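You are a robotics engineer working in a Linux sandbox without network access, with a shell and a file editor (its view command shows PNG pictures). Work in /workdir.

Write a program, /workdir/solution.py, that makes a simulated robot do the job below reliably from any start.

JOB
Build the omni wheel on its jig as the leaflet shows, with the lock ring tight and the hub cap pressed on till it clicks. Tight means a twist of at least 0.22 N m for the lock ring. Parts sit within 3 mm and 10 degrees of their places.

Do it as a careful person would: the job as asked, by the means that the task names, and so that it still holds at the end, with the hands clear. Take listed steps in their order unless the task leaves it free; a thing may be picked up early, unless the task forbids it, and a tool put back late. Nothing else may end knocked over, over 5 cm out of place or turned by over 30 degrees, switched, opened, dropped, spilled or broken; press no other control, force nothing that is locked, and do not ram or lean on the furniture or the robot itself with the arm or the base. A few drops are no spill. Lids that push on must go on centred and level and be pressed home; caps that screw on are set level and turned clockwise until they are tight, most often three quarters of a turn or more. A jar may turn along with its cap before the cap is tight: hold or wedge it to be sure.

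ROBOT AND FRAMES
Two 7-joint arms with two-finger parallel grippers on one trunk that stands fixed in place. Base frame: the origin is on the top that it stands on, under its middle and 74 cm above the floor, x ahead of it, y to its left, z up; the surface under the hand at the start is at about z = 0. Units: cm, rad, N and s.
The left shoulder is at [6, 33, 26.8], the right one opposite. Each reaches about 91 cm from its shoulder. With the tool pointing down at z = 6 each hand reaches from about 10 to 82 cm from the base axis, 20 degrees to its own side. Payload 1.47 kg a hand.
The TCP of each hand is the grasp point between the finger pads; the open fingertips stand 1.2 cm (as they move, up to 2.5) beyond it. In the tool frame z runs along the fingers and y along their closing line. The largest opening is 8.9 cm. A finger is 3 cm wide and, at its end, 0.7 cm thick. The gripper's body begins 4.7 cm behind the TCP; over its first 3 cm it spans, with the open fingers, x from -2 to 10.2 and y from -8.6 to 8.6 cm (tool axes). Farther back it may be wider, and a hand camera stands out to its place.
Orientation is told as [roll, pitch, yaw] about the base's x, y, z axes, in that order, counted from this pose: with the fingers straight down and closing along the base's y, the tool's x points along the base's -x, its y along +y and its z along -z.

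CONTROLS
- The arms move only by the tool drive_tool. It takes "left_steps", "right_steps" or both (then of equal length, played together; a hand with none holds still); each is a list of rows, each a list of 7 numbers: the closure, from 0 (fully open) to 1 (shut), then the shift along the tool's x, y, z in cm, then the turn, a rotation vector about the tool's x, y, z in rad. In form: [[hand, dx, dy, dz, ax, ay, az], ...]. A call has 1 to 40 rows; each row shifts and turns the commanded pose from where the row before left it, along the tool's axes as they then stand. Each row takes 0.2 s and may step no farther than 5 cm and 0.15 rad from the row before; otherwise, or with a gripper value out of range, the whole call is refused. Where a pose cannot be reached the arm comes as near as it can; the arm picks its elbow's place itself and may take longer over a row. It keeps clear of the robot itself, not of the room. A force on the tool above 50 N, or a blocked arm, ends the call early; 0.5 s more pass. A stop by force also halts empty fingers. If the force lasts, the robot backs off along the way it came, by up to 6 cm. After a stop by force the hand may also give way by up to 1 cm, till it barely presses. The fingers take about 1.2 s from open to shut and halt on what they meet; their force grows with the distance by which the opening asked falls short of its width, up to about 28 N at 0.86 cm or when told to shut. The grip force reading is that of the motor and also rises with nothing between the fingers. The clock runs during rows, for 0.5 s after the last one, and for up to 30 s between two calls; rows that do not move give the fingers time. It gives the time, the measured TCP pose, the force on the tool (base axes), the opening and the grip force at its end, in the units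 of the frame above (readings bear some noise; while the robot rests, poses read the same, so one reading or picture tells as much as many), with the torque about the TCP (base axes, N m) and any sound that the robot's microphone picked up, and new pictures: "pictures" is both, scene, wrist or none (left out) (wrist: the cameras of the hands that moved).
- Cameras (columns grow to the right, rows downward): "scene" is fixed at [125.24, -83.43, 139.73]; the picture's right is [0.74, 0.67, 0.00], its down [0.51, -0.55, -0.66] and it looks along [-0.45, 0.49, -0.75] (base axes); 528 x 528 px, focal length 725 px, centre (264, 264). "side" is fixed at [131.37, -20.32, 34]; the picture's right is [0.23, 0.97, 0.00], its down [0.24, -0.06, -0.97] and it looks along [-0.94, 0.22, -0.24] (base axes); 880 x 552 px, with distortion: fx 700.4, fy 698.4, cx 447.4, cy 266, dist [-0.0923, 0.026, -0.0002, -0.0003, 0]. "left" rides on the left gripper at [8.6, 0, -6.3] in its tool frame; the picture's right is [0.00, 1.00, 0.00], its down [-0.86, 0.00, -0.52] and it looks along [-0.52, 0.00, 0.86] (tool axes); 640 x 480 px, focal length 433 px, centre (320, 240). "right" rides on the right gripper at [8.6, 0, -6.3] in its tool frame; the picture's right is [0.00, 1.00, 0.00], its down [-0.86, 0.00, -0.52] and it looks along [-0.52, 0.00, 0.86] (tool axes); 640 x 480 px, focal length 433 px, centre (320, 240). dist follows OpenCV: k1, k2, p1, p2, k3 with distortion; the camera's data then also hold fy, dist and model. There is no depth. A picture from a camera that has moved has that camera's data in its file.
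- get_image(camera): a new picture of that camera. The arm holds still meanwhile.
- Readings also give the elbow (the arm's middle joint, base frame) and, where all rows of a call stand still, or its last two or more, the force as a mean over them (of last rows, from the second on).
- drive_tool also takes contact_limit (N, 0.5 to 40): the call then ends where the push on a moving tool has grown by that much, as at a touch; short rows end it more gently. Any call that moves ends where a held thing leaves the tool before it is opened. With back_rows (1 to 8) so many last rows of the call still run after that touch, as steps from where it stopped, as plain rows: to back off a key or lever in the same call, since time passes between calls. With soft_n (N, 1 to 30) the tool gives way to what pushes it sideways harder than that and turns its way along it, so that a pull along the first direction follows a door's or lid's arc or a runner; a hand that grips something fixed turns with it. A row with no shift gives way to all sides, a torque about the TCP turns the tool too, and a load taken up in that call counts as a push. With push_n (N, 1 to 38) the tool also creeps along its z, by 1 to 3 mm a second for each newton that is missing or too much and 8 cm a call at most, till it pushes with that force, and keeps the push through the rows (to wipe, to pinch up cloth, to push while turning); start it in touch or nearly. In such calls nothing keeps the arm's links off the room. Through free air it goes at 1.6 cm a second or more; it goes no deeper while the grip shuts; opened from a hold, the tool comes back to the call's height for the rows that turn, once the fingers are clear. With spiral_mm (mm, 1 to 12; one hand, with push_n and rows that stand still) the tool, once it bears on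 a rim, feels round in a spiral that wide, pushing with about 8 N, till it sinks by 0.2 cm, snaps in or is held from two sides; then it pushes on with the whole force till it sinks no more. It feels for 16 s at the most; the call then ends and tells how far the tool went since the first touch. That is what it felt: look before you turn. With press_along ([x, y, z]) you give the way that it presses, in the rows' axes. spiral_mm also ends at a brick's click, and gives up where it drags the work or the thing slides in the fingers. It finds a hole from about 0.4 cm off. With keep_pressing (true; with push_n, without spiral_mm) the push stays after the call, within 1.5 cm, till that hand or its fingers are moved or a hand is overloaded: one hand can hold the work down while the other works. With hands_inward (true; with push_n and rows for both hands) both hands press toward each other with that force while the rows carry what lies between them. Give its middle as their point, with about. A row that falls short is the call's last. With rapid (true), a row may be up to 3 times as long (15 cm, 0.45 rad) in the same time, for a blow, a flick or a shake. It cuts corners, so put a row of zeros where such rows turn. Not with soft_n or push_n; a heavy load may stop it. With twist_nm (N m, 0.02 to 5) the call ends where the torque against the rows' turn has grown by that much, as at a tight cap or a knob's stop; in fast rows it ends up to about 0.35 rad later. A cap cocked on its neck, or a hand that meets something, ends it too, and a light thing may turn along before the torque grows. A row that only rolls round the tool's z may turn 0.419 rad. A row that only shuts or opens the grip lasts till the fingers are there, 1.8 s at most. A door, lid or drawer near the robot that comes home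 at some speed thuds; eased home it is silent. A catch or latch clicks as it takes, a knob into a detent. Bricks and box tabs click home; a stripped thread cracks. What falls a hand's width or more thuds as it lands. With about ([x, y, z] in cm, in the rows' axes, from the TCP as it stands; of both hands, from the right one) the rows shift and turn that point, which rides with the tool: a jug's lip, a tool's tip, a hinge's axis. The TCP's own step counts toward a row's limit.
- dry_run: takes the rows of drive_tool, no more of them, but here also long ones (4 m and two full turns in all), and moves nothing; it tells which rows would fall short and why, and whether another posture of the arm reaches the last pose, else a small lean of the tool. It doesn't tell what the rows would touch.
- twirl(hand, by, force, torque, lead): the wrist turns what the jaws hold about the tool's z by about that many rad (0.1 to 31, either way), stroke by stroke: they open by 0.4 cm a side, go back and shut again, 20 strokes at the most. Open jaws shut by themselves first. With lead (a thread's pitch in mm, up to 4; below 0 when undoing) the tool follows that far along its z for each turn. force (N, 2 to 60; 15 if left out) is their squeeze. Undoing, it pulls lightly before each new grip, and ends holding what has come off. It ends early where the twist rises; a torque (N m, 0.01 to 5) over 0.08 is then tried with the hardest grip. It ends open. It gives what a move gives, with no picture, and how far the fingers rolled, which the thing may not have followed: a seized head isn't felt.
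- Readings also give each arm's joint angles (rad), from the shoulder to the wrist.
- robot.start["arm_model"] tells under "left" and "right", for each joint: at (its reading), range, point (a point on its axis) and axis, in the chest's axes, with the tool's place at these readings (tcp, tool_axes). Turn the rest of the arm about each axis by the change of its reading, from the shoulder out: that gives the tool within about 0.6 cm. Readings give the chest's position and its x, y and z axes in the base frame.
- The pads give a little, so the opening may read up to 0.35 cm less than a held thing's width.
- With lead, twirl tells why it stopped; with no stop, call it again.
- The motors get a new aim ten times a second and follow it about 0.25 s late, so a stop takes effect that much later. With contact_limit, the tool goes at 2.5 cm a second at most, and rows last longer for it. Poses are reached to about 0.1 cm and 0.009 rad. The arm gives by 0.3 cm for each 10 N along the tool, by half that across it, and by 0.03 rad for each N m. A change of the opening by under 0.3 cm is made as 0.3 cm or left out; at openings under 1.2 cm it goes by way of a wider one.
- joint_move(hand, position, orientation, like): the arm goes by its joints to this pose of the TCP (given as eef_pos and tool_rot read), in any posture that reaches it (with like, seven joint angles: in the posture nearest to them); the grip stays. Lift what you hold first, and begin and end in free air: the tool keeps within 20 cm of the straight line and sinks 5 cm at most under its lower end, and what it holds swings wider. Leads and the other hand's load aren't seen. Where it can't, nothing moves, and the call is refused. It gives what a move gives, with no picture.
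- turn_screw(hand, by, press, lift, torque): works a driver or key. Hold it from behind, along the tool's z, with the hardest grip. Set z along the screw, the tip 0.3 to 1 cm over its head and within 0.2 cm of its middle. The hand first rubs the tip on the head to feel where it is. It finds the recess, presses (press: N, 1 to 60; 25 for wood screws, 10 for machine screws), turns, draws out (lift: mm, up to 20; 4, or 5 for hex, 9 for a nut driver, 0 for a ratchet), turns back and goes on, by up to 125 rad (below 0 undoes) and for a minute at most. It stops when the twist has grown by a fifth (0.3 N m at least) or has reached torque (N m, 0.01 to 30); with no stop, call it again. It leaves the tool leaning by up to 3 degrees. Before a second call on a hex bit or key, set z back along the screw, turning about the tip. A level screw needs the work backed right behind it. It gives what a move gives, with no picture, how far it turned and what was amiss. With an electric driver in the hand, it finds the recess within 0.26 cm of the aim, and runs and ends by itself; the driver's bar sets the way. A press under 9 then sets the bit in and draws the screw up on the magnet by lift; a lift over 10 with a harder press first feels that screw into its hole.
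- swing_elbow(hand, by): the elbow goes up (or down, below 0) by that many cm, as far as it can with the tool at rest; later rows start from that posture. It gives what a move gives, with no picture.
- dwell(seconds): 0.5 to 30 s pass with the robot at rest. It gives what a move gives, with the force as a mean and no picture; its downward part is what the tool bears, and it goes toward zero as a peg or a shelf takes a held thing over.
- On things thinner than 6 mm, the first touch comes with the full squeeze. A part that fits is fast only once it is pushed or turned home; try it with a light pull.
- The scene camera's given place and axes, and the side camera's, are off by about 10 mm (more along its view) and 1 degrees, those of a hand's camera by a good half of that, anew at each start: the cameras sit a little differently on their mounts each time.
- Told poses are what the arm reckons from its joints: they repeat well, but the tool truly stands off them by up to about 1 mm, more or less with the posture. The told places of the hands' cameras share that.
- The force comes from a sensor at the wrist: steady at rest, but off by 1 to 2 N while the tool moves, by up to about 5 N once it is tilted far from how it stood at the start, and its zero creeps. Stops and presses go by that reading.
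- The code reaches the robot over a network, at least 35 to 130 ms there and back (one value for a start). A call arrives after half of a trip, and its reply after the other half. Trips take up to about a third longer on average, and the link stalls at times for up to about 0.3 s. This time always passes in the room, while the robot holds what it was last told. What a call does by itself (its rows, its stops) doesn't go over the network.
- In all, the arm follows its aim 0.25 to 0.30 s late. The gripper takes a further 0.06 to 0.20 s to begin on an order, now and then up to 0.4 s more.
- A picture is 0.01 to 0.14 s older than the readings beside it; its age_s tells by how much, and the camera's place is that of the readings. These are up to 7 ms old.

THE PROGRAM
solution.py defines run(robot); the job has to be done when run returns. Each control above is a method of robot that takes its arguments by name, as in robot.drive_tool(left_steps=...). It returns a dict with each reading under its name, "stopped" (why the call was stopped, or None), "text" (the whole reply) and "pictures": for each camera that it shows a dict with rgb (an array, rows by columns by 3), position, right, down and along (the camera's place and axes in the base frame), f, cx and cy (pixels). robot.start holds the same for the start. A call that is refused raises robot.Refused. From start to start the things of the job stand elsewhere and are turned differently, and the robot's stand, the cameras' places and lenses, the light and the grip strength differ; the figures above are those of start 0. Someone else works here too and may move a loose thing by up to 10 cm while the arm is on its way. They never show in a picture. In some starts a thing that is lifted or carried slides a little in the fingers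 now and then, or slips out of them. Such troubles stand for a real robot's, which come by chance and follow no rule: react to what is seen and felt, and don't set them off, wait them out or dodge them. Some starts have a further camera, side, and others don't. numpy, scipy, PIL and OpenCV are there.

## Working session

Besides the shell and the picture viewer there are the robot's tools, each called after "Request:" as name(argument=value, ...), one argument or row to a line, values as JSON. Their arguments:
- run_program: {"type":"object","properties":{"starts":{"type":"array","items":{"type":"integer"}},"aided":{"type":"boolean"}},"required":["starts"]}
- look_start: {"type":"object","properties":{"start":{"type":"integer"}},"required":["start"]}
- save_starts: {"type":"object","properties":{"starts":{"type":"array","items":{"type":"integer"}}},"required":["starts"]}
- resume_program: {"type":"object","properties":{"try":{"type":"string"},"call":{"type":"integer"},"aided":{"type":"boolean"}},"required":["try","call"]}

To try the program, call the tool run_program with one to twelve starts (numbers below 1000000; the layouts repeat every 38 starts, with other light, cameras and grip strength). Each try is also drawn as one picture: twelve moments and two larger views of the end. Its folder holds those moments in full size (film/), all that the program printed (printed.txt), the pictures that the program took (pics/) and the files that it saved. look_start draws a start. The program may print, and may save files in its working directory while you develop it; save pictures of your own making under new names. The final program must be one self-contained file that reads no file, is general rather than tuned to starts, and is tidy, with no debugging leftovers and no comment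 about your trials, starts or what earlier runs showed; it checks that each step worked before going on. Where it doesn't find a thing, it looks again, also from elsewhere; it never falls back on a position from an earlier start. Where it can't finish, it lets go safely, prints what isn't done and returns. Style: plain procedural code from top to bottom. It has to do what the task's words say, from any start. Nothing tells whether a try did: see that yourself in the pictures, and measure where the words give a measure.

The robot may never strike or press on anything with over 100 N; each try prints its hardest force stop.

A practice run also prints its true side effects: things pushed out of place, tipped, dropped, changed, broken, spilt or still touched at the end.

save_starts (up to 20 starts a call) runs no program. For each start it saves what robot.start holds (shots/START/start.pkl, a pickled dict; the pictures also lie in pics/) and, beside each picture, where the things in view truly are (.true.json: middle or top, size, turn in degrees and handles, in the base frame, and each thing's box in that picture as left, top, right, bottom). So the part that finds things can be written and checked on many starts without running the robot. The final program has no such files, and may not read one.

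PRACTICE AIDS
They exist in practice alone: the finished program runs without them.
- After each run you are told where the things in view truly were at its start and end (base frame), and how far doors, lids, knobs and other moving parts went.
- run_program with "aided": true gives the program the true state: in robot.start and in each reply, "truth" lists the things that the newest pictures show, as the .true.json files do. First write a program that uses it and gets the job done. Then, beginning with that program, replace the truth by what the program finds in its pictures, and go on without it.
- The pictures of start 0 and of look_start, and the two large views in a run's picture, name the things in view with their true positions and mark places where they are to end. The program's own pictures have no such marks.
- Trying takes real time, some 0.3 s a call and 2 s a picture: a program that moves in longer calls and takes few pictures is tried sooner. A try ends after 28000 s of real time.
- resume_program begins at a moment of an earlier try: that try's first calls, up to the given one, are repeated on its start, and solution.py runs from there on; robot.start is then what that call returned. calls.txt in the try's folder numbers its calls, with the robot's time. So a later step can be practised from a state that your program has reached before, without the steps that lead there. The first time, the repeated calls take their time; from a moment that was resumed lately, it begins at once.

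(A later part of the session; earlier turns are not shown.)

```bash
cd /workdir; cat src/a_head.py src/b_*.py
```

```text
"""Builds the omni wheel on its jig: hub, grooved plate, six rollers, cover plate, lock ring, hub cap.

Lengths are in cm and angles in rad. A pose is a 4 x 4 matrix in the base frame.
"""
import contextlib

import cv2
import numpy as np
from scipy.sparse.csgraph import dijkstra
from scipy.spatial.distance import cdist
from scipy.spatial.transform import Rotation

HANDS = ("left", "right")
SIXTH = np.pi / 3
DICE = np.random.default_rng(0)


class Trouble(Exception):
    """A step did not work out."""


class Blocked(Trouble):
    """An arm could not go where it was meant to."""


# ---------------------------------------------------------------- poses

def spin(axis, angle):
    """Rotation matrices about x, y or z (axis 0, 1, 2) for one angle or an array of them."""
    angle = np.asarray(angle, float)
    i, j = (axis + 1) % 3, (axis + 2) % 3
    m = np.zeros(angle.shape + (3, 3))
    m[..., axis, axis] = 1
    m[..., i, i] = m[..., j, j] = np.cos(angle)
    m[..., j, i] = np.sin(angle)
    m[..., i, j] = -np.sin(angle)
    return m


def frame(position=(0, 0, 0), rotation=np.eye(3)):
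    pose = np.eye(4)
    pose[:3, :3], pose[:3, 3] = rotation, position
    return pose


def shift(x=0.0, y=0.0, z=0.0, yaw=0.0):
    return frame((x, y, z), spin(2, yaw))


def nudge(six):
    return frame(six[:3], Rotation.from_rotvec(six[3:6]).as_matrix())


def between(a, b):
    """Shift and rotation vector that lead from pose a to pose b, in the axes of a."""
    step = np.linalg.inv(a) @ b
    return np.r_[step[:3, 3], Rotation.from_matrix(step[:3, :3]).as_rotvec()]


def apply(pose, points):
    return np.asarray(points, float) @ pose[:3, :3].T + pose[:3, 3]


def heading(pose):
    return np.arctan2(pose[1, 0], pose[0, 0])


def wrap(angle, period=2 * np.pi):
    return (angle + period / 2) % period - period / 2


def apart(a, b):
    return np.linalg.norm(a[:2, 3] - b[:2, 3])


def leaning(angle):
    return frame(rotation=spin(1, angle))


DOWN = frame(rotation=np.diag([-1.0, 1.0, -1.0]))


# ---------------------------------------------------------------- shapes, each a list of convex pieces from the top down

def turned(profile, sides=48, x=0.0, y=0.0):
    """Corner points of a round or hexagonal body; the profile lists (distance to the flats, height)."""
    a = (np.arange(sides) + 0.5) * 2 * np.pi / sides
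    k = 1 / np.cos(np.pi / sides)
    return np.vstack([np.c_[x + k * r * np.cos(a), y + k * r * np.sin(a), np.full(sides, z)] for r, z in profile])


def slab(corners, low, high):
    return np.array([(x, y, z) for z in (low, high) for x, y in corners], float)


def oblong(half_x, half_y, low, high):
    return slab([(-half_x, -half_y), (half_x, -half_y), (half_x, half_y), (-half_x, half_y)], low, high)


def spoked(height):
    """A plate with a hexagonal hole and six spokes; a roller's bay lies along x."""
    rim = [(6.34 * np.sin(a), 6.34 * np.cos(a)) for a in np.linspace(-0.232, 0.232, 5)]
    sector = [slab(rim + [(0.42, 4.38), (-0.42, 4.38)], 0, height),
              slab([(-0.42, 2.3), (0.42, 2.3), (0.42, 4.5), (-0.42, 4.5)], 0, height),
              slab([(1.46, -0.843), (2.4, -1.386), (2.4, 1.386), (1.46, 0.843)], 0, height)]
    return [piece @ spin(2, k * SIXTH) for k in range(6) for piece in sector]


JIG_SEAT, JIG_POST = 2.5, 3.8
JIG_HALF = (8.49, 4.47)
SCREWS = [(x, y) for x in (-7.44, 7.44) for y in (-3.42, 3.42)]
FLANGE, PLATE_THICK, COVER_THICK, COVER_HIGH, HUB_HIGH = 1.2, 0.9, 0.4, 1.4, 5.6
RING_HIGH, CAP_HIGH = 1.12, 1.5
ROLLER_R, ROLLER_ORBIT, BOARD_TOP = 1.35, 5.2, 1.0
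BARREL = [(1.355 - 0.109 * z * z, z) for z in np.linspace(-1.58, 1.58, 9)]

SHAPES = {
    "jig": [turned([(0.425, 1.03)], 24, x, y) for x, y in SCREWS] + [turned([(2.04, 2.36)]), oblong(*JIG_HALF, 0, 0.82)],
    "hub": [turned([(0.575, HUB_HIGH)]), turned([(0.7, 4.89), (0.7, 5.35), (0.575, HUB_HIGH)]),
            turned([(1.095, 3.44), (1.095, 4.66), (0.96, 4.89)]),
            turned([(1.41, 3.09), (1.15, 3.44)], 6), turned([(1.41, FLANGE), (1.41, 3.09)], 6),
            turned([(2.19, FLANGE)]), turned([(2.19, 0), (2.19, FLANGE)]), turned([(2.19, 0)])],
    "grooved plate": spoked(PLATE_THICK),
    "cover plate": spoked(COVER_THICK) + [turned([(2.17, 0), (2.17, COVER_HIGH)])],
    "roller": [turned(BARREL, 32) @ spin(1, np.pi / 2)],
    "lock ring": [turned([(2.26, 0), (2.26, RING_HIGH)])],
    "hub cap": [turned([(1.36, 0), (1.36, 1.12), (1.3, 1.24), (0.75, 1.4), (0.3, CAP_HIGH)])],
    "board": [oblong(8.0, 7.8, 0, BOARD_TOP)],
}
COLOUR = {"jig": "black", "hub": "metal", "grooved plate": "black", "cover plate": "red", "roller": "green",
          "lock ring": "blue", "hub cap": "yellow", "board": "wood"}
PERIOD = {"jig": np.pi, "hub": SIXTH, "grooved plate": SIXTH, "cover plate": SIXTH, "roller": np.pi,
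          "lock ring": 0.0, "hub cap": 0.0, "board": np.pi / 2}
SURE = {"jig": 0.55, "hub": 0.4, "grooved plate": 0.45, "cover plate": 0.5, "roller": 0.55, "lock ring": 0.55,
        "hub cap": 0.55}  # the share of a part's outline that has to show for it to count as seen

LEAFLET_FACE = frame((0, -9.5, 0.2), spin(0, 1.082))
LEAFLET = np.array([(x, y, z) for x in (-21, 21) for y, z in ((-9.65, 0), (4.6, 26.7), (9.65, 0))])
LEAFLET_PRINT = {"black": [(-17.7, 23.2), (-13, 22.2), (5, 23.6), (-8, 3.1), (-14, 4.7), (13.7, 6.6), (6, 3.1)],
                 "red": [(-15, 14.7), (-10, 6.4), (9.9, 7.3), (9.9, 2.3)],
                 "green": [(15.2, 22.3), (15.4, 24.5), (-10.4, 4.9), (-13, 6.1), (7.1, 4.8), (12.6, 4.8)],
                 "blue": [(-6.1, 14.3), (-4, 14.3), (-1, 17.6)],
                 "yellow": [(5, 14.3), (9, 17.6), (9.9, 4.8), (-10.2, 8.3)],
                 "blank": [(15, 14), (18, 11), (13, 11), (13, 17), (0, 4), (-3, 7.5), (2.5, 6), (-18, 8), (-17, 2), (17.5, 5),
                           (10, 28.5), (17, 28.5), (-8.7, 15.5), (1, 14.5), (-9, 24), (-18, 19.5), (9.5, 23.5)]}


def corners_of(kind):
    return np.vstack(SHAPES[kind])


def middle_of(kind):
    return (corners_of(kind).min(0) + corners_of(kind).max(0)) / 2


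def lowest(kind, pose):
    return apply(pose, corners_of(kind))[:, 2].min()


def turned_over(kind, pose):
    return pose @ shift(*middle_of(kind)) @ leaning(np.pi) @ shift(*-middle_of(kind))


def tip_reach(width):
    """How far the fingertips stand beyond the TCP at this opening."""
    return 1.2 + np.sqrt(5.5 ** 2 - (width / 2 - 0.89) ** 2) - 4.2


def finger_shapes(width):
    tip = tip_reach(width)
    side = [(-0.03, 0.03), (0.75, 0.03), (1.2, -2.0), (3.2, -6.0), (-0.03, -6.0)]
    return [np.array([(x, s * (width / 2 + y), tip + z) for x in (-1.53, 1.53) for y, z in side]) for s in (-1, 1)]
```

```bash
cd /workdir; cat src/c_vision.py
```

```text
# ---------------------------------------------------------------- pictures

MOUNT = {name: np.zeros(6) for name in ("scene", "side", *HANDS)}  # how each camera sits off its told place
EDGE = {"red": 0.04, "green": 0.04, "blue": 0.04, "yellow": 0.04, "black": 0.04, "metal": 0.02}  # faintest edge that counts


def camera(shot):
    return shot["camera"] @ nudge(MOUNT[shot["name"]])


def project(shot, points, pose=None):
    """Pixels of points given in the base frame; what is out of the lens's reach lands far outside the picture."""
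    pose = camera(shot) if pose is None else pose
    local = (points - pose[:3, 3]) @ pose[:3, :3]
    xy = local[..., :2] / np.maximum(local[..., 2:], 0.5)
    r2 = np.minimum((xy ** 2).sum(-1, keepdims=True), 1.5)
    return xy * (1 + shot["dist"][0] * r2 + shot["dist"][1] * r2 ** 2) * shot["focal"] + shot["centre"]


def distance(shot, points):
    return np.minimum(np.linalg.norm(points - shot["camera"][:3, 3], axis=-1), 254)


def sample(image, uv):
    uv = np.clip(uv, -999, 9999).astype(np.float32)
    return cv2.remap(image, uv[..., 0], uv[..., 1], cv2.INTER_LINEAR, borderValue=0)


def paint(mask, uv, value=1.0):
    corners = np.round(np.clip(uv, -4000, 4000) * 8).astype(np.int32)
    cv2.fillConvexPoly(mask, cv2.convexHull(corners), value, shift=3)


def tint(shot, colour):
    """How much each pixel looks like this colour, judged against the light grey table."""
    if colour not in shot:
        rgb = shot["rgb"].astype(np.float32)
        some = rgb[::4, ::4].reshape(-1, 3) + 1
        pale = some[some.min(1) / some.max(1) >= np.percentile(some.min(1) / some.max(1), 40)]
        pale = pale[pale.sum(1) >= 0.6 * np.percentile(pale.sum(1), 90)]
        shot["smooth"] = cv2.GaussianBlur(rgb, (0, 0), 0.7) / np.median(pale, 0)
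        r, g, b = np.moveaxis(shot["smooth"], 2, 0)
        grey = 0.3 * r + 0.5 * g + 0.2 * b
        shot["red"] = (r - np.maximum(g, b)) / (r + 0.15)
        shot["green"] = (g - np.maximum(r, b)) / (g + 0.15)
        shot["blue"] = (b - np.maximum(r, 0.8 * g)) / (b + 0.15)
        shot["yellow"] = (np.minimum(r, 1.2 * g) - b) / (np.minimum(r, 1.2 * g) + 0.15)
        shot["black"] = -np.log(grey + 0.25)
        shot["metal"] = grey
    return shot[colour]


def outline(shot, kind, pose, screens=()):
    """Points on the part's visible edges (in its own frame) and the outward normals there (in the picture).

    Screens are convex things that hide what lies lower than their top.
    """
    eye = camera(shot)
    layered = kind in ("jig", "hub")
    tops, body = np.full(shot["depth"].shape, -9, np.float32), np.zeros_like(shot["depth"])
    for screen in sorted(screens, key=lambda screen: screen[:, 2].max()):
        paint(tops, project(shot, screen, eye), float(screen[:, 2].max()))
    nearest_first = SHAPES[kind][::1 if (eye[:3, 3] - pose[:3, 3]) @ pose[:3, 2] > 0 else -1]
    flat = [project(shot, apply(pose, piece), eye) for piece in nearest_first]
    if not layered:
        for uv in flat:
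            paint(body, uv)
    points, normals = [], []
    for piece, uv in zip(nearest_first, flat):
        a = cv2.convexHull(uv.astype(np.float32), returnPoints=False).ravel()
        b = np.roll(a, -1)
        length = np.linalg.norm(uv[b] - uv[a], axis=1) + 1e-9
        ends = np.cumsum(length)
        at = np.arange(1.0, ends[-1], max(3.0, ends[-1] / 200))
        i = np.searchsorted(ends, at)
        t = 1 - ((ends[i] - at) / length[i])[:, None]
        here = uv[a[i]] + t * (uv[b[i]] - uv[a[i]])
        out = ((uv[b] - uv[a]) / length[:, None])[i] @ [[0, -1], [1, 0]]
        out *= np.sign(((here - uv[a].mean(0)) * out).sum(1))[:, None]
        if len(at):
            across = here[:, None] + out[:, None] * np.array([-3, 0, 2, 3.5])[:, None]
            spots = piece[a[i]] + t * (piece[b[i]] - piece[a[i]])
            seen = sample(tops, across).max(1) < apply(pose, spots)[:, 2] + 0.1
            seen &= sample(shot["depth"], across).min(1) > distance(shot, apply(pose, spots))
            seen &= sample(body, across)[:, 0 if layered else 2:].max(1) == 0
            points.append(spots[seen])
            normals.append(out[seen])
        if layered:
            paint(body, uv)
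    return np.vstack(points + [np.zeros((0, 3))]), np.vstack(normals + [np.zeros((0, 2))])


def edges(shot, kind, pose, span, screens=()):
    """For each outline point: where the picture's edge lies within span pixels of it, and whether there is one."""
    points, normals = outline(shot, kind, pose, screens)
    if len(points) == 0:
        return points, normals, np.zeros((0, 2)), np.zeros(0, bool)
    here = project(shot, apply(pose, points))
    steps = np.arange(-span - 1, span + 1.1, 0.5)
    line = here[:, None] + normals[:, None] * steps[:, None]
    along = (normals @ [[0, 1], [-1, 0]])[:, None]
    image = tint(shot, COLOUR[kind])
    profile = sum(sample(image, line + k * along) for k in (-1, 0, 1)) / 3
    slope = profile[:, :-2] - profile[:, 2:]
    if kind in ("jig", "hub"):
        slope = np.abs(slope)
    slope[sample(shot["depth"], line[:, 1:-1]) < distance(shot, apply(pose, points))[:, None]] = 0
    peak = (slope[:, 1:-1] >= slope[:, :-2]) & (slope[:, 1:-1] >= slope[:, 2:])
    k = np.argmax(peak * slope[:, 1:-1] * np.exp(-(steps[2:-2] / span) ** 2), 1) + 1
    found = peak.any(1) & (slope[np.arange(len(k)), k] > EDGE[COLOUR[kind]])
    if COLOUR[kind] not in ("black", "metal"):
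        found &= np.maximum.accumulate(profile, 1)[np.arange(len(k)), k] > 0.03
        profile = sum(sample(shot["smooth"], line + k * along) for k in (-1, 0, 1))
        slope = np.linalg.norm(profile[:, :-2] - profile[:, 2:], axis=2)
        k = np.argmax(slope[:, 1:-1] * np.exp(-((np.arange(1, slope.shape[1] - 1) - k[:, None]) / 5) ** 2), 1) + 1
    low, top, high = (slope[np.arange(len(k)), k + d] for d in (-1, 0, 1))
    fine = np.clip((high - low) / np.maximum(2 * (2 * top - low - high), 1e-6), -0.5, 0.5)
    return points, normals, here + normals * (steps[k + 1] + 0.5 * fine)[:, None], found


def freedom(kind, shift_by=0.0, lift_by=0.0, tilt_by=0.0, turn_by=0.0):
    """Slack for a fit, without the turns that the part's shape doesn't show."""
    return [shift_by, shift_by, lift_by, tilt_by * (kind != "roller"), tilt_by, turn_by * (PERIOD[kind] > 0)]


def fit(shots, kind, pose, slack, screens=(), spans=(8, 5, 3, 2.5), mount=False, about=None):
    """Lays the part's outline on the pictures' edges. Gives the pose and the share of the outline that agrees.

    slack is how far the pose may be off in each of six freedoms, told in its own frame or in the frame about.
    With mount, the camera's seat is fitted too.
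    """
    name = shots[0]["name"]
    about = pose if about is None else about
    within = np.linalg.inv(about) @ pose
    scale = np.r_[slack, np.array([0.6, 0.6, 0.6, 0.02, 0.02, 0.02]) * mount]
    free = np.flatnonzero(scale)
    value, seat = np.zeros(12), MOUNT[name].copy()
    for span in spans:
        seen = [edges(shot, kind, about @ nudge(value) @ within, span, screens) for shot in shots]
        found = np.concatenate([s[3] for s in seen])
        if found.sum() < 12:
            return pose, 0.0

        def misses(v):
            at, off = about @ nudge(v) @ within, nudge(seat + v[6:])
            return np.concatenate([((project(shot, apply(at, p), shot["camera"] @ off) - target) * n).sum(1)
                                   for shot, (p, n, target, _) in zip(shots, seen)])

        miss = misses(value)
        jacobian = np.stack([(misses(value + 1e-4 * np.eye(12)[i]) - miss) / 1e-4 for i in free], 1) * scale[free]
        step = np.zeros(len(free))
        for _ in range(6):
            weight = found / (1 + ((miss + jacobian @ step) / (0.25 * span)) ** 2)
            step = -np.linalg.solve(jacobian.T * weight @ jacobian + np.eye(len(free)),
                                    jacobian.T * weight @ miss + value[free] / scale[free])
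        value[free] += step * scale[free]
        MOUNT[name] = seat + value[6:]
    return about @ nudge(value) @ within, float(np.mean(found & (np.abs(misses(value)) < 1.2)))


def snap(shot, kind, pose, reach, turn, screens=()):
    """The pose within this reach and turn at which the part's outline covers the most edges."""
    image = cv2.GaussianBlur(tint(shot, COLOUR[kind]), (0, 0), 1.2)
    slopes = [cv2.Sobel(image, cv2.CV_32F, *d, scale=1 / 8) for d in ((1, 0), (0, 1))]
    steps = np.arange(-reach, reach + 1e-6, 0.1)
    moves = np.stack(np.meshgrid(steps, steps, [0.0]), -1).reshape(-1, 3)
    best = (-1.0, pose)
    for angle in np.arange(-turn, turn + 1e-6, 0.04):
        at = pose @ shift(yaw=angle)
        points, normals = (x[::2] for x in outline(shot, kind, at, screens))
        if len(points) < 10:
            continue
        uv = project(shot, apply(at, points) + moves[:, None])
        slope = -(sample(slopes[0], uv) * normals[:, 0] + sample(slopes[1], uv) * normals[:, 1])
        slope = np.abs(slope) if kind in ("jig", "hub") else slope
        score = np.clip(slope / EDGE[COLOUR[kind]], 0, 1.5).mean(1)
        if score.max() > best[0]:
            best = (score.max(), shift(*moves[score.argmax()]) @ at)
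    return best[1]


def glitter(grey, size):
    """Bare metal has the table's grey, and shows only by how the light changes over it."""
    grey = cv2.GaussianBlur(grey, (0, 0), 0.14 * size)
    return np.clip(cv2.morphologyEx(grey, cv2.MORPH_GRADIENT, np.ones((size, size))) / (grey + 0.3) / 0.12 - 0.7, 0, 1)


def near(marks, least, size):
    """The surroundings of those marks that are at least so many pixels wide."""
    return cv2.dilate(cv2.erode(marks.astype(np.float32), np.ones((least, least))), np.ones((size, size)))


def stain(shot, colour):
    """Which pixels are of this colour, from 0 to 1; "ink" is any colour or black."""
    key, hues = colour + " stain", ("red", "green", "blue", "yellow")
    if key not in shot:
        if colour == "ink":
            value = np.max([stain(shot, c) for c in (*hues, "black")], 0)
        elif colour == "black":
            value = np.minimum((0.5 - tint(shot, "metal")) / 0.12, (0.3 - np.max([tint(shot, c) for c in hues], 0)) / 0.1)
        elif colour == "wood":
            value = np.maximum(tint(shot, "yellow"), tint(shot, "green")) / 0.1 - 2
        else:
            value = (tint(shot, colour) - (0.45 if colour == "yellow" else 0.15)) / 0.1
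        shot[key] = np.clip(value, 0, 1).astype(np.float32)
    return shot[key]


def visible(shot, points, screens=()):
    """1 for the points that are in the picture and neither behind the robot nor in line with a screen, else 0."""
    depth = shot["depth"].copy()
    eye = camera(shot)
    for screen in screens:
        if ((screen - eye[:3, 3]) @ eye[:3, 2]).max() > 1:
            paint(depth, project(shot, screen, eye), 0)
    return (sample(depth, project(shot, points, eye)) > distance(shot, points)).astype(np.float32)


def spot(shot, kind, middle, reach, screens=()):
    """Where on the table within reach of the middle the picture shows the part, as a list of (score, pose)."""
    corners = corners_of(kind)
    radius = np.linalg.norm(corners[:, :2], axis=1).max()
    cell = 0.2 + 0.03 * radius
    steps = np.arange(-reach - 12, reach + 12, cell)
    level = middle[2, 3] + {"jig": 0.8, "hub": 1.8, "roller": 0.0}.get(kind, 0.7 * corners[:, 2].max())
    ground = np.stack(np.meshgrid(steps + middle[0, 3], steps + middle[1, 3], [level]), -1)[:, :, 0]
    uv = project(shot, ground)
    seen = visible(shot, ground, screens) * (camera(shot)[2, 3] > 0.3 * distance(shot, ground))
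    if kind == "hub":
        grey = sample(tint(shot, "metal"), uv)
        ink = np.max([sample(stain(shot, c), uv) for c in ("red", "green", "blue", "yellow")] + [grey < 0.3], 0)
        marks = glitter(grey, 5) * (1 - near(ink, 3, 9)) * seen
        clutter = np.maximum(glitter(grey, 5) * seen, 0.3 * (1 - seen))
    else:
        marks = clutter = sample(stain(shot, COLOUR[kind]), uv) * seen
    half = int((max(radius, corners[:, 2].max()) + 3) / cell)
    slant = camera(shot)[:2, 2] / max(-camera(shot)[2, 2], 0.6)
    gap = 0.5 + 0.15 * np.ptp(corners[:, 2])
    best, turns = np.zeros(seen.shape), np.zeros(seen.shape)
    for yaw in np.arange(0, PERIOD[kind], 0.1) if radius > 5 else [0.0]:
        inside = np.zeros((2 * half + 1,) * 2, np.uint8)
        for piece in SHAPES[kind]:
            points = apply(shift(z=middle[2, 3] - level, yaw=yaw), piece)
            paint(inside, (points[:, :2] + points[:, 2:] * slant) / cell + half)
        far = cv2.distanceTransform(1 - inside, cv2.DIST_L2, 5) * cell
        outside = (far > gap) & (far < gap + 1.2)
        part, part_seen, rim, rim_seen = [cv2.filter2D(image, -1, (area / area.sum()).astype(np.float32)) for image, area in
                                          ((marks, inside), (seen, inside), (clutter, outside), (seen, outside))]
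        score = (part / np.maximum(part_seen, 0.6) - rim / np.maximum(rim_seen, 0.3)) * np.minimum(1, 2 * rim_seen)
        turns[score > best] = yaw
        best = np.maximum(best, score)
    best[np.hypot(*np.meshgrid(steps, steps)) > reach] = 0
    peaks = (best == cv2.dilate(best, np.ones((15, 15)))) & (best > 0.2)
    found = [(best[j, i], shift(*ground[j, i, :2], middle[2, 3], turns[j, i])) for j, i in np.argwhere(peaks)]
    return sorted(found, key=lambda item: -item[0])[:12]


def silhouette(shot, bodies):
    mask = np.zeros(shot["depth"].shape, np.float32)
    for body in bodies:
        if ((body - camera(shot)[:3, 3]) @ camera(shot)[:3, 2]).max() > 1:
            paint(mask, project(shot, body))
    return mask


def signs(shot, kind, alike, covers):
    """How much each pixel speaks for the part being there (1) or against it (-1).

    What is alike may be taken for the part, and what covers may hide it; neither speaks against it.
    """
    if kind == "hub":
        black = silhouette(shot, [apply(BUILT["jig"][1], SHAPES["jig"][-1])])
        ink = np.max([stain(shot, "ink"), stain(shot, "wood"), black], 0)
        plain = 1 - near(ink, 9, 25)
        marks = np.maximum(glitter(tint(shot, "metal"), 13) * plain, near(black, 5, 1) * (1 - stain(shot, "black")))
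        against = (1 - marks) * np.maximum(plain, near(np.maximum(stain(shot, "ink"), stain(shot, "wood")), 9, 9))
    else:
        marks = stain(shot, COLOUR[kind])
        against = (1 - marks) * (1 - silhouette(shot, covers))
    return (marks - against) * (1 - silhouette(shot, alike)) * (shot["depth"] == 255)


def hunt(shots, votes, kind, point, lean):
    """The pose near the point, leaning by about so much, at which the part lies best on its signs: (score, pose)."""
    inner = [piece + 0.15 * (piece.mean(0) - piece) / np.linalg.norm(piece.mean(0) - piece, axis=1)[:, None] for piece in SHAPES[kind]]
    inner = DICE.permutation(np.vstack(inner))[:120]

    def merit(points, blur):
        return sum(sample(cv2.GaussianBlur(vote, (0, 0), blur), project(shot, points)) for shot, vote in zip(shots, votes)).mean(1)

    reach = 0.55 * distance(shots[0], np.array(point))
    cloud = DICE.uniform((-reach, -reach, 0), (reach, reach, 10), (32000, 1, 3)) + np.multiply(point, (1, 1, 0))
    cloud = cloud[np.argsort(-merit(cloud, 3))[:400 if "plate" in kind else 80], 0]
    turns = Rotation.from_rotvec(DICE.normal(0, lean, (30000, 3)) * [1, 1, 0]).as_matrix() @ spin(2, DICE.uniform(0, np.pi, 30000))
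    places = DICE.choice(cloud, 30000) - np.einsum("nij,nj->ni", turns, DICE.choice(inner, 30000))
    for scatter in 0.8 ** np.arange(12):
        points = inner[:int(40 / scatter)] @ np.swapaxes(turns, 1, 2) + places[:, None]
        score = merit(points, 1 + 6 * scatter) + np.minimum(points[..., 2].min(1) + scatter, 0)
        best = np.argsort(-score)[:int(30 + 400 * scatter)]
        found = (score[best[0]] / len(shots), frame(places[best[0]], turns[best[0]]))
        some, noise = np.resize(best, 4000), DICE.normal(0, scatter, (4000, 6)) * (np.arange(4000) >= len(best))[:, None]
        places = places[some] + 0.4 * noise[:, :3]
        turns = Rotation.from_rotvec(0.6 * noise[:, 3:] / np.linalg.norm(inner, axis=1).max()).as_matrix() @ turns[some]
    return found


def polish(shots, kind, pose, screens):
    """Fits a rough pose in all freedoms, again and again from new attitudes. Gives the best pose and its share."""
    middle = shift(*0.8 * middle_of(kind))
    best = (pose, 0.0)
    for scatter in np.r_[0.0, np.repeat([2.0, 0.4, 0.12], {"hub": (60, 20, 10), "hub cap": (20, 10, 0)}.get(kind, (0, 0, 10)))]:
        about = (pose if scatter > 1 else best[0]) @ middle @ nudge(DICE.normal(0, 1, 6) * np.repeat([0.2, scatter], 3))
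        found = fit(shots, kind, about @ np.linalg.inv(middle), freedom(kind, 0.7, 0.7, 0.3, 0.3), screens, (12, 8, 5, 3, 2.5),
                    about=about)
        if found[1] > best[1] and lowest(kind, found[0]) > -0.5:
            best = found
    return best


def search(shots, kind, point, alike, covers):
    """The pose of a part that lies anyhow near the point, and the share of its outline that shows; None if nothing does."""
    votes = [signs(shot, kind, alike, covers) for shot in shots]
    rough = [hunt(shots, votes, kind, point, lean) for lean in ((0.3,) if "plate" in kind else (0.2, 1.3))]
    found = [polish(shots, kind, pose, covers) for score, pose in rough if score > max(0.15, 0.5 * rough[-1][0])]
    return max(found, key=lambda item: item[1], default=(None, 0.0))


def bore_shows(shots, cap):
    """Whether the pictures show the cap's dark bore at its open end rather than at its dome."""
    votes = 0.0
    for shot in shots:
        facing = (cap[:3, 3] - camera(shot)[:3, 3]) @ cap[:3, 2] / distance(shot, cap[:3, 3])
        inner, outer = (sample(tint(shot, "metal"), project(shot, apply(cap, turned([(r, 1.35 * (facing < 0))]))[None])).mean()
                        for r in (0.3, 1.05))
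        votes += facing * (0.75 - inner / (outer + 0.01))
    return votes > 0


def spot_leaflet(shot):
    """Where the picture shows the leaflet's print best, as (score, pose)."""
    eye = camera(shot)

    def grid(*axes):
        return np.stack(np.meshgrid(*axes), -1).reshape(-1, 3)

    def best_of(places, blur, count):
        turn, foot = spin(2, places[:, 2]), places * [1, 1, 0]
        middle = foot + turn @ apply(LEAFLET_FACE, (0, 15, 0))
        sight = eye[:3, 3] - middle
        facing = (sight * (turn @ LEAFLET_FACE[:3, 2])).sum(1) > 0.15 * np.linalg.norm(sight, axis=1)
        ahead = -sight @ eye[:3, 2] > 0.5 * np.linalg.norm(sight, axis=1)
        some = np.flatnonzero(facing & ahead)
        sums = np.zeros((2, 2, len(places)))
        for colour, marks in LEAFLET_PRINT.items():
            image = cv2.GaussianBlur(stain(shot, "ink" if colour == "blank" else colour), (0, 0), blur)
            marks = apply(LEAFLET_FACE, np.c_[marks, np.zeros(len(marks))])
            for first in range(0, len(some), 20000):
                i = some[first:first + 20000]
                points = marks @ np.swapaxes(turn[i], 1, 2) + foot[i, None]
                clear = visible(shot, points)
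                sums[int(colour == "blank")][:, i] += [(sample(image, project(shot, points, eye)) * clear).sum(1), clear.sum(1)]
        score = sums[0, 0] / (sums[0, 1] + 4) - (sums[1, 0] + 0.3) / (sums[1, 1] + 2)
        return score.max(), places[np.argsort(-score)[:count]]

    blur = 4.0 if shot["name"] in HANDS else 2.0
    _, rough = best_of(grid(np.arange(-20, 105, 1.5), np.arange(-90, 90, 1.5), np.arange(0, 2 * np.pi, 0.1)), 1.6 * blur, 20)
    steps = grid(np.arange(-1.2, 1.3, 0.3), np.arange(-1.2, 1.3, 0.3), np.arange(-0.08, 0.09, 0.02))
    score, [(x, y, yaw)] = best_of((rough[:, None] + steps).reshape(-1, 3), blur, 1)
    return score, shift(x, y, 0, yaw)
```

```bash
cd /workdir; cat src/d_arms.py src/e_moves.py
```

```text
# ---------------------------------------------------------------- the arms and what they must keep clear of

SIDE = {"left": -1.0, "right": 1.0}  # the left arm is the mirror image of the right one
OTHER = {"left": "right", "right": "left"}
SHOULDER = np.array([6.0, -33.0, 26.8])
UPPER, FORE, WRIST = np.array([5.25, 0, 29.3]), np.array([-7.75, 0, 34.25]), np.array([-7.6, 0, 24.68])
LIMITS = np.array([(-3.05, 3.05), (-2.02, 2.05), (-3.05, 3.05), (-0.05, 3.15), (-3.05, 3.05), (-1.65, 3.1), (-3.05, 3.05)])
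FLIP = np.diag([-1.0, -1.0, 1.0])
OPEN = 8.88
FLIGHT = HUB_HIGH + 0.7  # on their way, the arms and their loads stay above this height
EYE = frame((8.6, 0, -6.3), spin(1, -0.543) @ spin(2, np.pi / 2))

# (link, from, to, radius); links 0 to 3 count from the shoulder, 4 and 5 from the elbow, 6 from the wrist, 7 from the TCP
LINKS = [(0, (0, 0, -23), (0, 0, -12), 5.2), (0, (-7, 0, -23), (-7, 0, -23), 3.2),
         (1, (0, 0, -8), (0, 0, 0), 5.2), (1, (0, 4, 0), (0, 4, 0), 5.2),
         (2, (0, 8, 0), (0, 7, 13), 5.2), (2, (0, 2, 14), (0, 0, 19), 5.0),
         (3, (1, 0, 23), (5.25, 0, 29.3), 5.0), (3, (5.25, 3, 29.3), (5.25, -4, 29.3), 5.0),
         (4, (0, -7, 0), (-7.75, -6, 10), 4.8), (4, (-7.75, -2, 11), (-7.75, 0, 17), 4.6),
         (5, (-7.75, 0, 20), (-7.75, -6.5, 25), 4.2), (5, (-7.75, -7, 26), (-7.75, -6.5, 34.25), 4.2),
         (5, (-7.75, 0, 34.25), (-7.75, 0, 34.25), 4.4),
         (6, (0, 3, 0), (-4, 1, 0), 4.4), (6, (-7.6, 0, -1), (-7.6, 0, 9), 4.3),
         (7, (0, 0, -12), (0, 0, -12), 4.4), (7, (0, -2.5, -8.3), (0, 2.5, -8.3), 3.6), (7, (-4.6, 0, -12), (-4.6, 0, -12), 2.9),
         (7, (5.5, 0, -11.5), (9.4, 0, -7.5), 2.2)]
MAST = [((0, 0, 1), (0, 0, 5), 5.0), ((-9, 0, 11), (5, 0, 10), 3.5), ((-1, 0, 10), (-16.5, 0, 70), 2.8),
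        ((-16.5, 0, 73), (-9, 0, 80), 6.5)]

NOW = {}  # the robot, its last reading, and for each hand its closure and what it holds
ROOM = {}  # name: faces of a convex obstacle, as rows of outward normal and offset


def beads(start, end, radius):
    """A row of balls (x, y, z, radius) that stands in for a capsule."""
    count = int(np.ceil(np.linalg.norm(np.subtract(end, start)) / radius)) + 1
    return np.c_[np.linspace(start, end, count), np.full(count, radius)]


ARM_BALLS = np.vstack([beads(*link[1:]) for link in LINKS])
ARM_LINK = np.concatenate([np.full(len(beads(*link[1:])), link[0]) for link in LINKS])
MAST_BALLS = np.vstack([beads(*part) for part in MAST])


def mirror(hand):
    return np.diag([1.0, SIDE[hand], 1.0])


def chain(q):
    """Axes and origins of the right arm's links for rows of joint angles; the last of them is the tool."""
    axes = [np.broadcast_to(np.eye(3), (len(q), 3, 3))]
    for joint in range(7):
        axes.append(axes[-1] @ spin(1 if joint % 2 else 2, q[:, joint]))
    axes[7] = axes[7] @ FLIP
    shoulder = np.broadcast_to(SHOULDER, (len(q), 3))
    elbow = shoulder + axes[3] @ UPPER
    wrist = elbow + axes[4] @ FORE
    return np.stack(axes, 1), np.stack([shoulder] * 4 + [elbow] * 2 + [wrist, wrist + axes[6] @ WRIST], 1)


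def tool_at(hand, q):
    axes, origins = chain(np.array([q]))
    return frame(mirror(hand) @ origins[0, 7], mirror(hand) @ axes[0, 7] @ mirror(hand))


def arm_balls(hand, q, extra=np.zeros((0, 4))):
    """The arm's balls for rows of joint angles; extra balls ride with the tool."""
    axes, origins = chain(np.atleast_2d(q))
    balls = np.vstack([ARM_BALLS, extra * [1, SIDE[hand], 1, 1]])
    link = np.r_[ARM_LINK, np.full(len(extra), 7)]
    centres = (np.einsum("nbij,bj->nbi", axes[:, link], balls[:, :3]) + origins[:, link]) @ mirror(hand)
    return centres, balls[:, 3], link


def solve(hand, pose, rolls):
    """Joint angles that reach the pose, nan where none do; rolls are turns of the last joint off its plainest angle."""
    tool = mirror(hand) @ pose[:3, :3] @ mirror(hand) @ FLIP
    reach = mirror(hand) @ pose[:3, 3] - SHOULDER
    seen = reach @ tool
    q7 = np.tile(wrap(rolls - np.arctan2(-seen[1], -seen[0])), 4)
    swing, lean = np.repeat([1, 1, -1, -1], len(rolls)), np.repeat([1, -1, 1, -1], len(rolls))
    r6 = tool @ spin(2, -q7)
    line = reach - r6 @ WRIST
    far = np.linalg.norm(line, axis=1)
    line /= far[:, None]
    with np.errstate(invalid="ignore", divide="ignore"):
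        bend = np.arccos((far ** 2 - UPPER @ UPPER - FORE @ FORE) / (2 * np.linalg.norm(UPPER) * np.linalg.norm(FORE)))
        q4 = bend + np.arctan2(UPPER[0], UPPER[2]) - np.arctan2(FORE[0], FORE[2])
        flat = UPPER + spin(1, q4) @ FORE
        slant = np.arctan2(flat[:, 0], flat[:, 2])
        skew = (line * r6[:, :, 1]).sum(1)
        across = (r6[:, :, 1] - skew[:, None] * line) / np.sqrt(1 - skew ** 2)[:, None]
        part = -skew / np.sqrt(1 - skew ** 2) / np.tan(q4 - slant)
        below = part[:, None] * across + (swing * np.sqrt(1 - part ** 2))[:, None] * np.cross(line, across)
    r3 = np.stack([below, np.cross(line, below), line], 2) @ spin(1, -slant)
    q2 = lean * np.arccos(np.clip(r3[:, 2, 2], -1, 1))
    q1 = np.arctan2(lean * r3[:, 1, 2], lean * r3[:, 0, 2])
    q3 = np.arctan2(lean * r3[:, 2, 1], -lean * r3[:, 2, 0])
    rest = np.swapaxes(r3 @ spin(1, q4), 1, 2) @ r6
    q5, q6 = np.arctan2(-rest[:, 0, 1], rest[:, 1, 1]), np.arctan2(-rest[:, 2, 0], rest[:, 2, 2])
    return np.c_[q1, q2, q3, q4, q5, q6, q7]


def prism(pose, points, grow=0.0):
    """Faces of the upright prism round these points of a thing."""
    points = apply(pose, points)
    normals = np.vstack([spin(2, heading(pose) + np.arange(12) * np.pi / 6)[:, :, 0], (0, 0, 1)])
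    return np.c_[normals, (points @ normals.T).max(0) + grow * (1 - normals[:, 2])]


def gap_to(faces, centres, radii):
    return ((centres @ faces[:, :3].T - faces[:, 3]).max(-1) - radii).min(-1)


def gap_between(centres, radii, balls):
    far = cdist(centres.reshape(-1, 3), balls[:, :3]) - balls[:, 3]
    return (far.min(1).reshape(centres.shape[:2]) - radii).min(1)


def joints(hand):
    return np.array(NOW["reading"][hand + "_joint angles"], float)


def standing(hand, q=None, links=7):
    centres, radii, link = arm_balls(hand, joints(hand) if q is None else q)
    return np.c_[centres[0], radii][link <= links]


def hand_balls(width, load=None):
    """Balls for the fingers at this opening and for a load, given as (kind, pose in the tool's frame)."""
    tip = tip_reach(width)
    balls = [(x, s * (width / 2 + r - 0.1), tip - back, r) for x in (-1.1, 0, 1.1) for s in (-1, 1)
             for back, r in ((0.45, 0.45), (1.4, 0.55), (2.8, 0.8))]
    balls += [(0, s * (width / 2 + out), tip - back, r) for s in (-1, 1) for out, back, r in ((1.3, 4.6, 1.5), (2.4, 6.4, 1.8))]
    if load:
        corners = apply(load[1], corners_of(load[0]))
        ways = Rotation.random(20, random_state=0).apply((0, 0, 1))
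        balls += [(*corner, 0.3) for corner in corners[np.unique((corners @ ways.T).argmax(0))]]
    return np.array(balls)


def leeway(hand, q, extra, ignore=(), floor=0.0, other_links=7):
    """By how much each row of joint angles clears the room and the robot, beyond the margins that are due."""
    centres, radii, link = arm_balls(hand, q, extra)
    moving = link >= 2
    body, size = centres[:, moving], radii[moving]
    gaps = [(body[..., 2] - size).min(1) - floor, gap_between(body, size, MAST_BALLS) - 0.8,
            gap_between(body, size, standing(OTHER[hand], links=other_links)) - 2.6]
    gaps += [gap_to(faces, body, size) for name, faces in ROOM.items() if name not in ignore]
    for outer, inner in ((link >= 6, link <= 3), (link == 5, link <= 1)):
        far = np.linalg.norm(centres[:, outer, None] - centres[:, None, inner], axis=3)
        gaps.append((far - radii[outer, None] - radii[inner]).min((1, 2)) - 0.5)
    return np.min(gaps, 0)


def posture(hand, poses, extra, ignore=(), floor=0.0):
    """The most comfortable way to reach all these poses: (cost, joint angles for each), or (inf, None)."""
    rolls = np.r_[np.arange(-8, 9) * 0.02, np.arange(0.2, 2 * np.pi - 0.19, 0.06)]
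    q = [solve(hand, poses[0], rolls)]
    for pose in poses[1:]:
        same = solve(hand, pose, rolls)
        twin = same.reshape(2, 2, -1, 7)[:, ::-1].reshape(-1, 7)  # the upper arm may lean through the upright on the way
        q.append(np.where((np.abs(twin - q[-1]).sum(1) < np.abs(same - q[-1]).sum(1))[:, None], twin, same))
    q = np.stack(q, 1)
    inside = np.minimum(q - LIMITS[:, 0], LIMITS[:, 1] - q).min((1, 2))
    q = q[(inside > 0.06) & (np.abs(np.diff(q, axis=1)).max((1, 2), initial=0) < 1.2) & (q[..., 3].min(1) > 0.52)]
    if len(q) == 0:
        return np.inf, None
    inside = np.minimum(q - LIMITS[:, 0], LIMITS[:, 1] - q).min((1, 2))
    cost = (np.abs(q[..., 2]).max(1) + 0.5 * np.abs(q[..., 4]).max(1) + 4 * np.maximum(0.35 - inside, 0)
            + 3 * np.maximum(0.8 - q[..., 3].min(1), 0) + 3 * np.maximum(0.4 - q[..., 5].min(1), 0)
            + 0.06 * np.abs(q[:, 0] - joints(hand)).sum(1))
    order = np.argsort(cost)[:60]
    best = (np.inf, None)
    for some in (order[:4], order[4::2]):
        if len(some) == 0 or best[0] < cost[order[0]] + 0.3:
            break
        rows = q[some].reshape(-1, 7)
        gap = leeway(hand, rows, extra, ignore, floor, 0).reshape(len(some), -1).min(1)
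        wide = leeway(hand, rows, extra[:0], set(ROOM) - {"leaflet", "wall"}, -9, 0).reshape(len(some), -1).min(1)
        total = np.where(gap > 0, cost[some] + 0.5 * np.maximum(3 - wide, 0), np.inf)
        if total.min() < best[0]:
            best = (total.min(), q[some[total.argmin()]])
    return best


def route(hand, goal, extra):
    """Way points in joint space from where the arm is to the goal, as well clear of the room and the robot as may be."""
    start = joints(hand)
    ends = np.array([start, goal])
    at_ends = leeway(hand, ends, extra, floor=FLIGHT)
    if at_ends[1] < -0.7:
        raise Blocked(f"there is no room for the {hand} arm")
    weights = np.array([1, 1.2, 0.7, 0.8, 0.4, 0.4, 0.15])
    overhead = [np.r_[q[0], -0.45, 0, 1.1, 0, np.pi - 0.65, q[6]] for q in ends] + [goal]

    def spare(q, margin):
        needed = np.minimum((at_ends - 0.2 + 4 * cdist(q * weights, ends * weights)).min(1), margin)
        return leeway(hand, q, extra, floor=FLIGHT) - needed

    def free(a, b, margin):
        return spare(np.linspace(a, b, int(np.linalg.norm((b - a) * weights) / 0.025) + 2), margin).min() >= 0

    for spread, margin in ((0.15, 2.0), (0.35, 1.2), (0.7, min(0.3, at_ends.min() - 0.15))):
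        if free(start, goal, margin):
            return [goal]
        nodes = start + DICE.uniform(-0.3, 1.3, (260, 1)).clip(0, 1) * (goal - start)
        nodes += DICE.normal(0, spread, nodes.shape) * DICE.uniform(0.3, 1, (260, 1))
        nodes[::3, 1], nodes[::3, 3] = DICE.uniform(-0.7, 0.7, 87), DICE.uniform(0.8, 2.3, 87)
        nodes[::3, 5] = np.pi - nodes[::3, 1] - nodes[::3, 3]
        nodes = nodes.clip(LIMITS[:, 0] + 0.1, LIMITS[:, 1] - 0.1)
        nodes = np.vstack([ends, nodes[spare(nodes, margin) > 0.5]])
        length = cdist(nodes * weights, nodes * weights) + 0.2
        good = set()
        for _ in range(200):
            total, before = dijkstra(length, indices=1, return_predecessors=True)
            if not np.isfinite(total[0]):
                break
            path = [0]
            while path[-1] != 1:
                path.append(before[path[-1]])
            for a, b in zip(path, path[1:]):
                if (a, b) not in good and not free(nodes[a], nodes[b], margin):
                    length[a, b] = length[b, a] = 0
                    break
                good.add((a, b))
            else:
                return list(nodes[path[1:]])
        if all(free(a, b, margin) for a, b in zip([start] + overhead, overhead)):
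            return overhead
    raise Blocked(f"no free way for the {hand} arm")
# ---------------------------------------------------------------- moving and looking

def order(control, **arguments):
    """Calls one of the robot's controls and keeps its readings; gives the reason if it was stopped."""
    try:
        reply = getattr(NOW["robot"], control)(**arguments)
    except NOW["robot"].Refused as refusal:
        raise Blocked(f"{control} was refused: {refusal}")
    NOW["reading"] = {**NOW["reading"], **reply}
    NOW["heard"] += str(reply.get("heard", ""))
    if reply["stopped"] or control == "twirl" or "push_n" in arguments:
        for hand in HANDS:
            NOW[hand]["aim"] = tool(hand)
    if "left the tool" in str(reply["stopped"]):
        raise Trouble("it slipped out of the fingers")
    return reply["stopped"]


def tool(hand):
    reading = NOW["reading"]
    turn = Rotation.from_euler("xyz", reading[hand + "_tool_rot"]).as_matrix()
    return frame(reading[hand + "_eef_pos"], turn) @ DOWN


def opening(hand):
    return NOW["reading"][hand + "_grip_width"]


def roll(hand):
    """How far the tool is turned about its z from the middle of the last joint's range."""
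    return SIDE[hand] * joints(hand)[6]


def rows_to(hand, start, goal, pace):
    move = between(start, goal)
    count = int(max(1, np.ceil(np.linalg.norm(move[:3]) / pace), np.ceil(np.linalg.norm(move[3:]) / 0.13)))
    steps = [Rotation.from_rotvec(-move[3:] * k / count).apply(move[:3] / count) for k in range(count)]
    return [[float(x) for x in (NOW[hand]["closure"], *step, *move[3:] / count)] for step in steps]


def drive(hand, rows, **options):
    for first in range(0, len(rows), 40):
        if order("drive_tool", **{hand + "_steps": rows[first:first + 40]}, **options):
            break
    return NOW["reading"]["stopped"]


def glide(hand, goal, pace=2.5, **options):
    """Moves the tool in a straight line to this pose; tells whether it met something on the way."""
    for _ in range(2):
        start, NOW[hand]["aim"] = NOW[hand]["aim"], goal
        stopped = drive(hand, rows_to(hand, start, goal, pace), **options)
        if stopped and not options:
            raise Blocked(stopped)
        off = between(tool(hand), goal)
        if stopped or np.linalg.norm(off[:3]) < 0.25 and np.linalg.norm(off[3:]) < 0.025:
            return bool(stopped)
        NOW[hand]["aim"] = tool(hand)
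    if np.linalg.norm(off[:3]) > 0.6:
        raise Blocked(f"the {hand} hand fell short")
    return False


def rise(hand, height):
    glide(hand, shift(z=height) @ NOW[hand]["aim"])


def set_jaws(hand, width):
    NOW[hand]["closure"] = float(np.clip(1 - width / OPEN, 0, 1))
    drive(hand, [[NOW[hand]["closure"]] + [0.0] * 6] * 2)


def hop(hand, q, stride):
    """Moves by the joints in legs no longer than the stride; a leg that the robot refuses is cut shorter."""
    start = joints(hand)
    for leg in np.linspace(start, q, int(np.abs(q - start)[:6].max() / stride) + 2 + 2 * (stride < 0.5))[1:]:
        pose = tool_at(hand, leg)
        angles = Rotation.from_matrix((pose @ DOWN)[:3, :3]).as_euler("xyz")
        try:
            order("joint_move", hand=hand, position=pose[:3, 3].tolist(), orientation=angles.tolist(), like=leg.tolist())
        except Blocked:
            if stride < 0.5:
                raise
            hop(hand, leg, 0.3)
        if NOW["reading"]["stopped"]:
            raise Blocked(NOW["reading"]["stopped"])
        NOW[hand]["aim"] = pose


def follow(hand, goal):
    for point in route(hand, goal, hand_balls(opening(hand), NOW[hand]["load"])):
        hop(hand, point, 0.9)


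def folds(hand):
    return np.array([(q1, q2, 0, q4, 0, np.pi - q2 - q4, 1.6 * np.sign(joints(hand)[6])) for q1 in np.arange(-2.4, 2.41, 0.2)
                     for q2, q4 in ((-0.45, 1.1), (-0.45, 1.75), (-0.1, 2.0), (0.2, 1.8))])


def make_room(hand, postures):
    """Folds the other arm away unless it is well clear of these postures and of the way there; gives the gap at them."""
    other = OTHER[hand]
    areas = [arm_balls(hand, q, hand_balls(OPEN))[:2] for q in (postures, np.linspace(joints(hand), postures[0], 8))]

    def gaps(q):
        return np.array([gap_between(*area, standing(other, q)[ARM_LINK >= 2]).min() for area in areas])

    def room(q):
        there, on_the_way = gaps(q)
        return min(there, 7) + min(there, on_the_way, 14)

    if gaps(joints(other)).min() < 6:
        options = folds(other)[leeway(other, folds(other), hand_balls(OPEN), floor=12) > 1]
        merit = np.array([room(q) + 0.1 * min(apart(tool_at(other, q), tool_at(hand, postures[-1])), 70)
                          - 1.5 * np.abs(q - joints(other))[:6].sum() for q in options])
        for q in options[np.argsort(-merit)[:6]]:
            if room(q) > room(joints(other)) + 1:
                with contextlib.suppress(Blocked):
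                    follow(other, q)
                    break
    return gaps(joints(other))[0]


def travel(hand, postures):
    """Goes to the first of these postures, with the other arm out of the way of them all."""
    NOW["busy"] = hand
    if make_room(hand, postures) < 3.5:  # this arm may itself be what hems the other one in
        make_room(OTHER[hand], folds(OTHER[hand])[::4])
        make_room(hand, postures)
    follow(hand, postures[0])


def shot_of(reading, name):
    """A picture with its camera's data; "depth" tells how far off the robot itself is at each pixel."""
    picture = reading["pictures"][name]
    axes = Rotation.from_matrix(np.c_[picture["right"], picture["down"], picture["along"]]).as_matrix()
    shot = {"rgb": picture["rgb"], "camera": frame(picture["position"], axes), "name": name,
            "focal": np.array([picture["f"], picture.get("fy", picture["f"])]), "dist": picture.get("dist", (0, 0)),
            "centre": np.array([picture["cx"], picture["cy"]]) - 0.5,
            "depth": np.full(picture["rgb"].shape[:2], 255, np.uint8)}
    eye = camera(shot)
    balls = [MAST_BALLS, *(standing(hand, links=5 if hand == name else 7) for hand in HANDS)]
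    balls = np.vstack(balls + [(*(SHOULDER * [1, SIDE[hand], 0]), 7.0) for hand in HANDS])
    ring = turned([(1.0, 0.0)], 16)
    for ball in balls[np.argsort(-distance(shot, balls[:, :3]))]:
        sight = ball[:3] - eye[:3, 3]
        if sight @ eye[:3, 2] > max(ball[3], 0.45 * np.linalg.norm(sight)):
            facing = Rotation.align_vectors([sight], [(0, 0, 1)])[0]
            rim = project(shot, ball[:3] + facing.apply(ring * ball[3] * 1.1), eye)
            paint(shot["depth"], rim, int(distance(shot, ball[:3])) - 1)
    for hand in HANDS:
        for finger in finger_shapes(opening(hand)):
            corners = apply(tool(hand), finger)
            if ((corners - eye[:3, 3]) @ eye[:3, 2]).min() > 1:
                paint(shot["depth"], project(shot, corners, eye), 0)
    return shot


def look(name):
    if name in HANDS:
        order("dwell", seconds=0.5)
    order("get_image", camera=name)
    return shot_of(NOW["reading"], name)


def view(hand, point, far, yaws):
    """Points the hand's camera at a point, with the first of these turns of the tool that the arm can reach."""
    back = shift(*-apply(EYE, (0, 0, far)))
    for tilt in (0.0, 0.3, -0.3, 0.6, -0.6):
        for yaw in yaws:
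            pose = shift(*point, yaw) @ DOWN @ leaning(tilt) @ back
            _, postures = posture(hand, [pose], hand_balls(opening(hand)), floor=FLIGHT + 1)
            if postures is not None:
                with contextlib.suppress(Blocked):
                    travel(hand, postures)
                    return look(hand)
    return None
```

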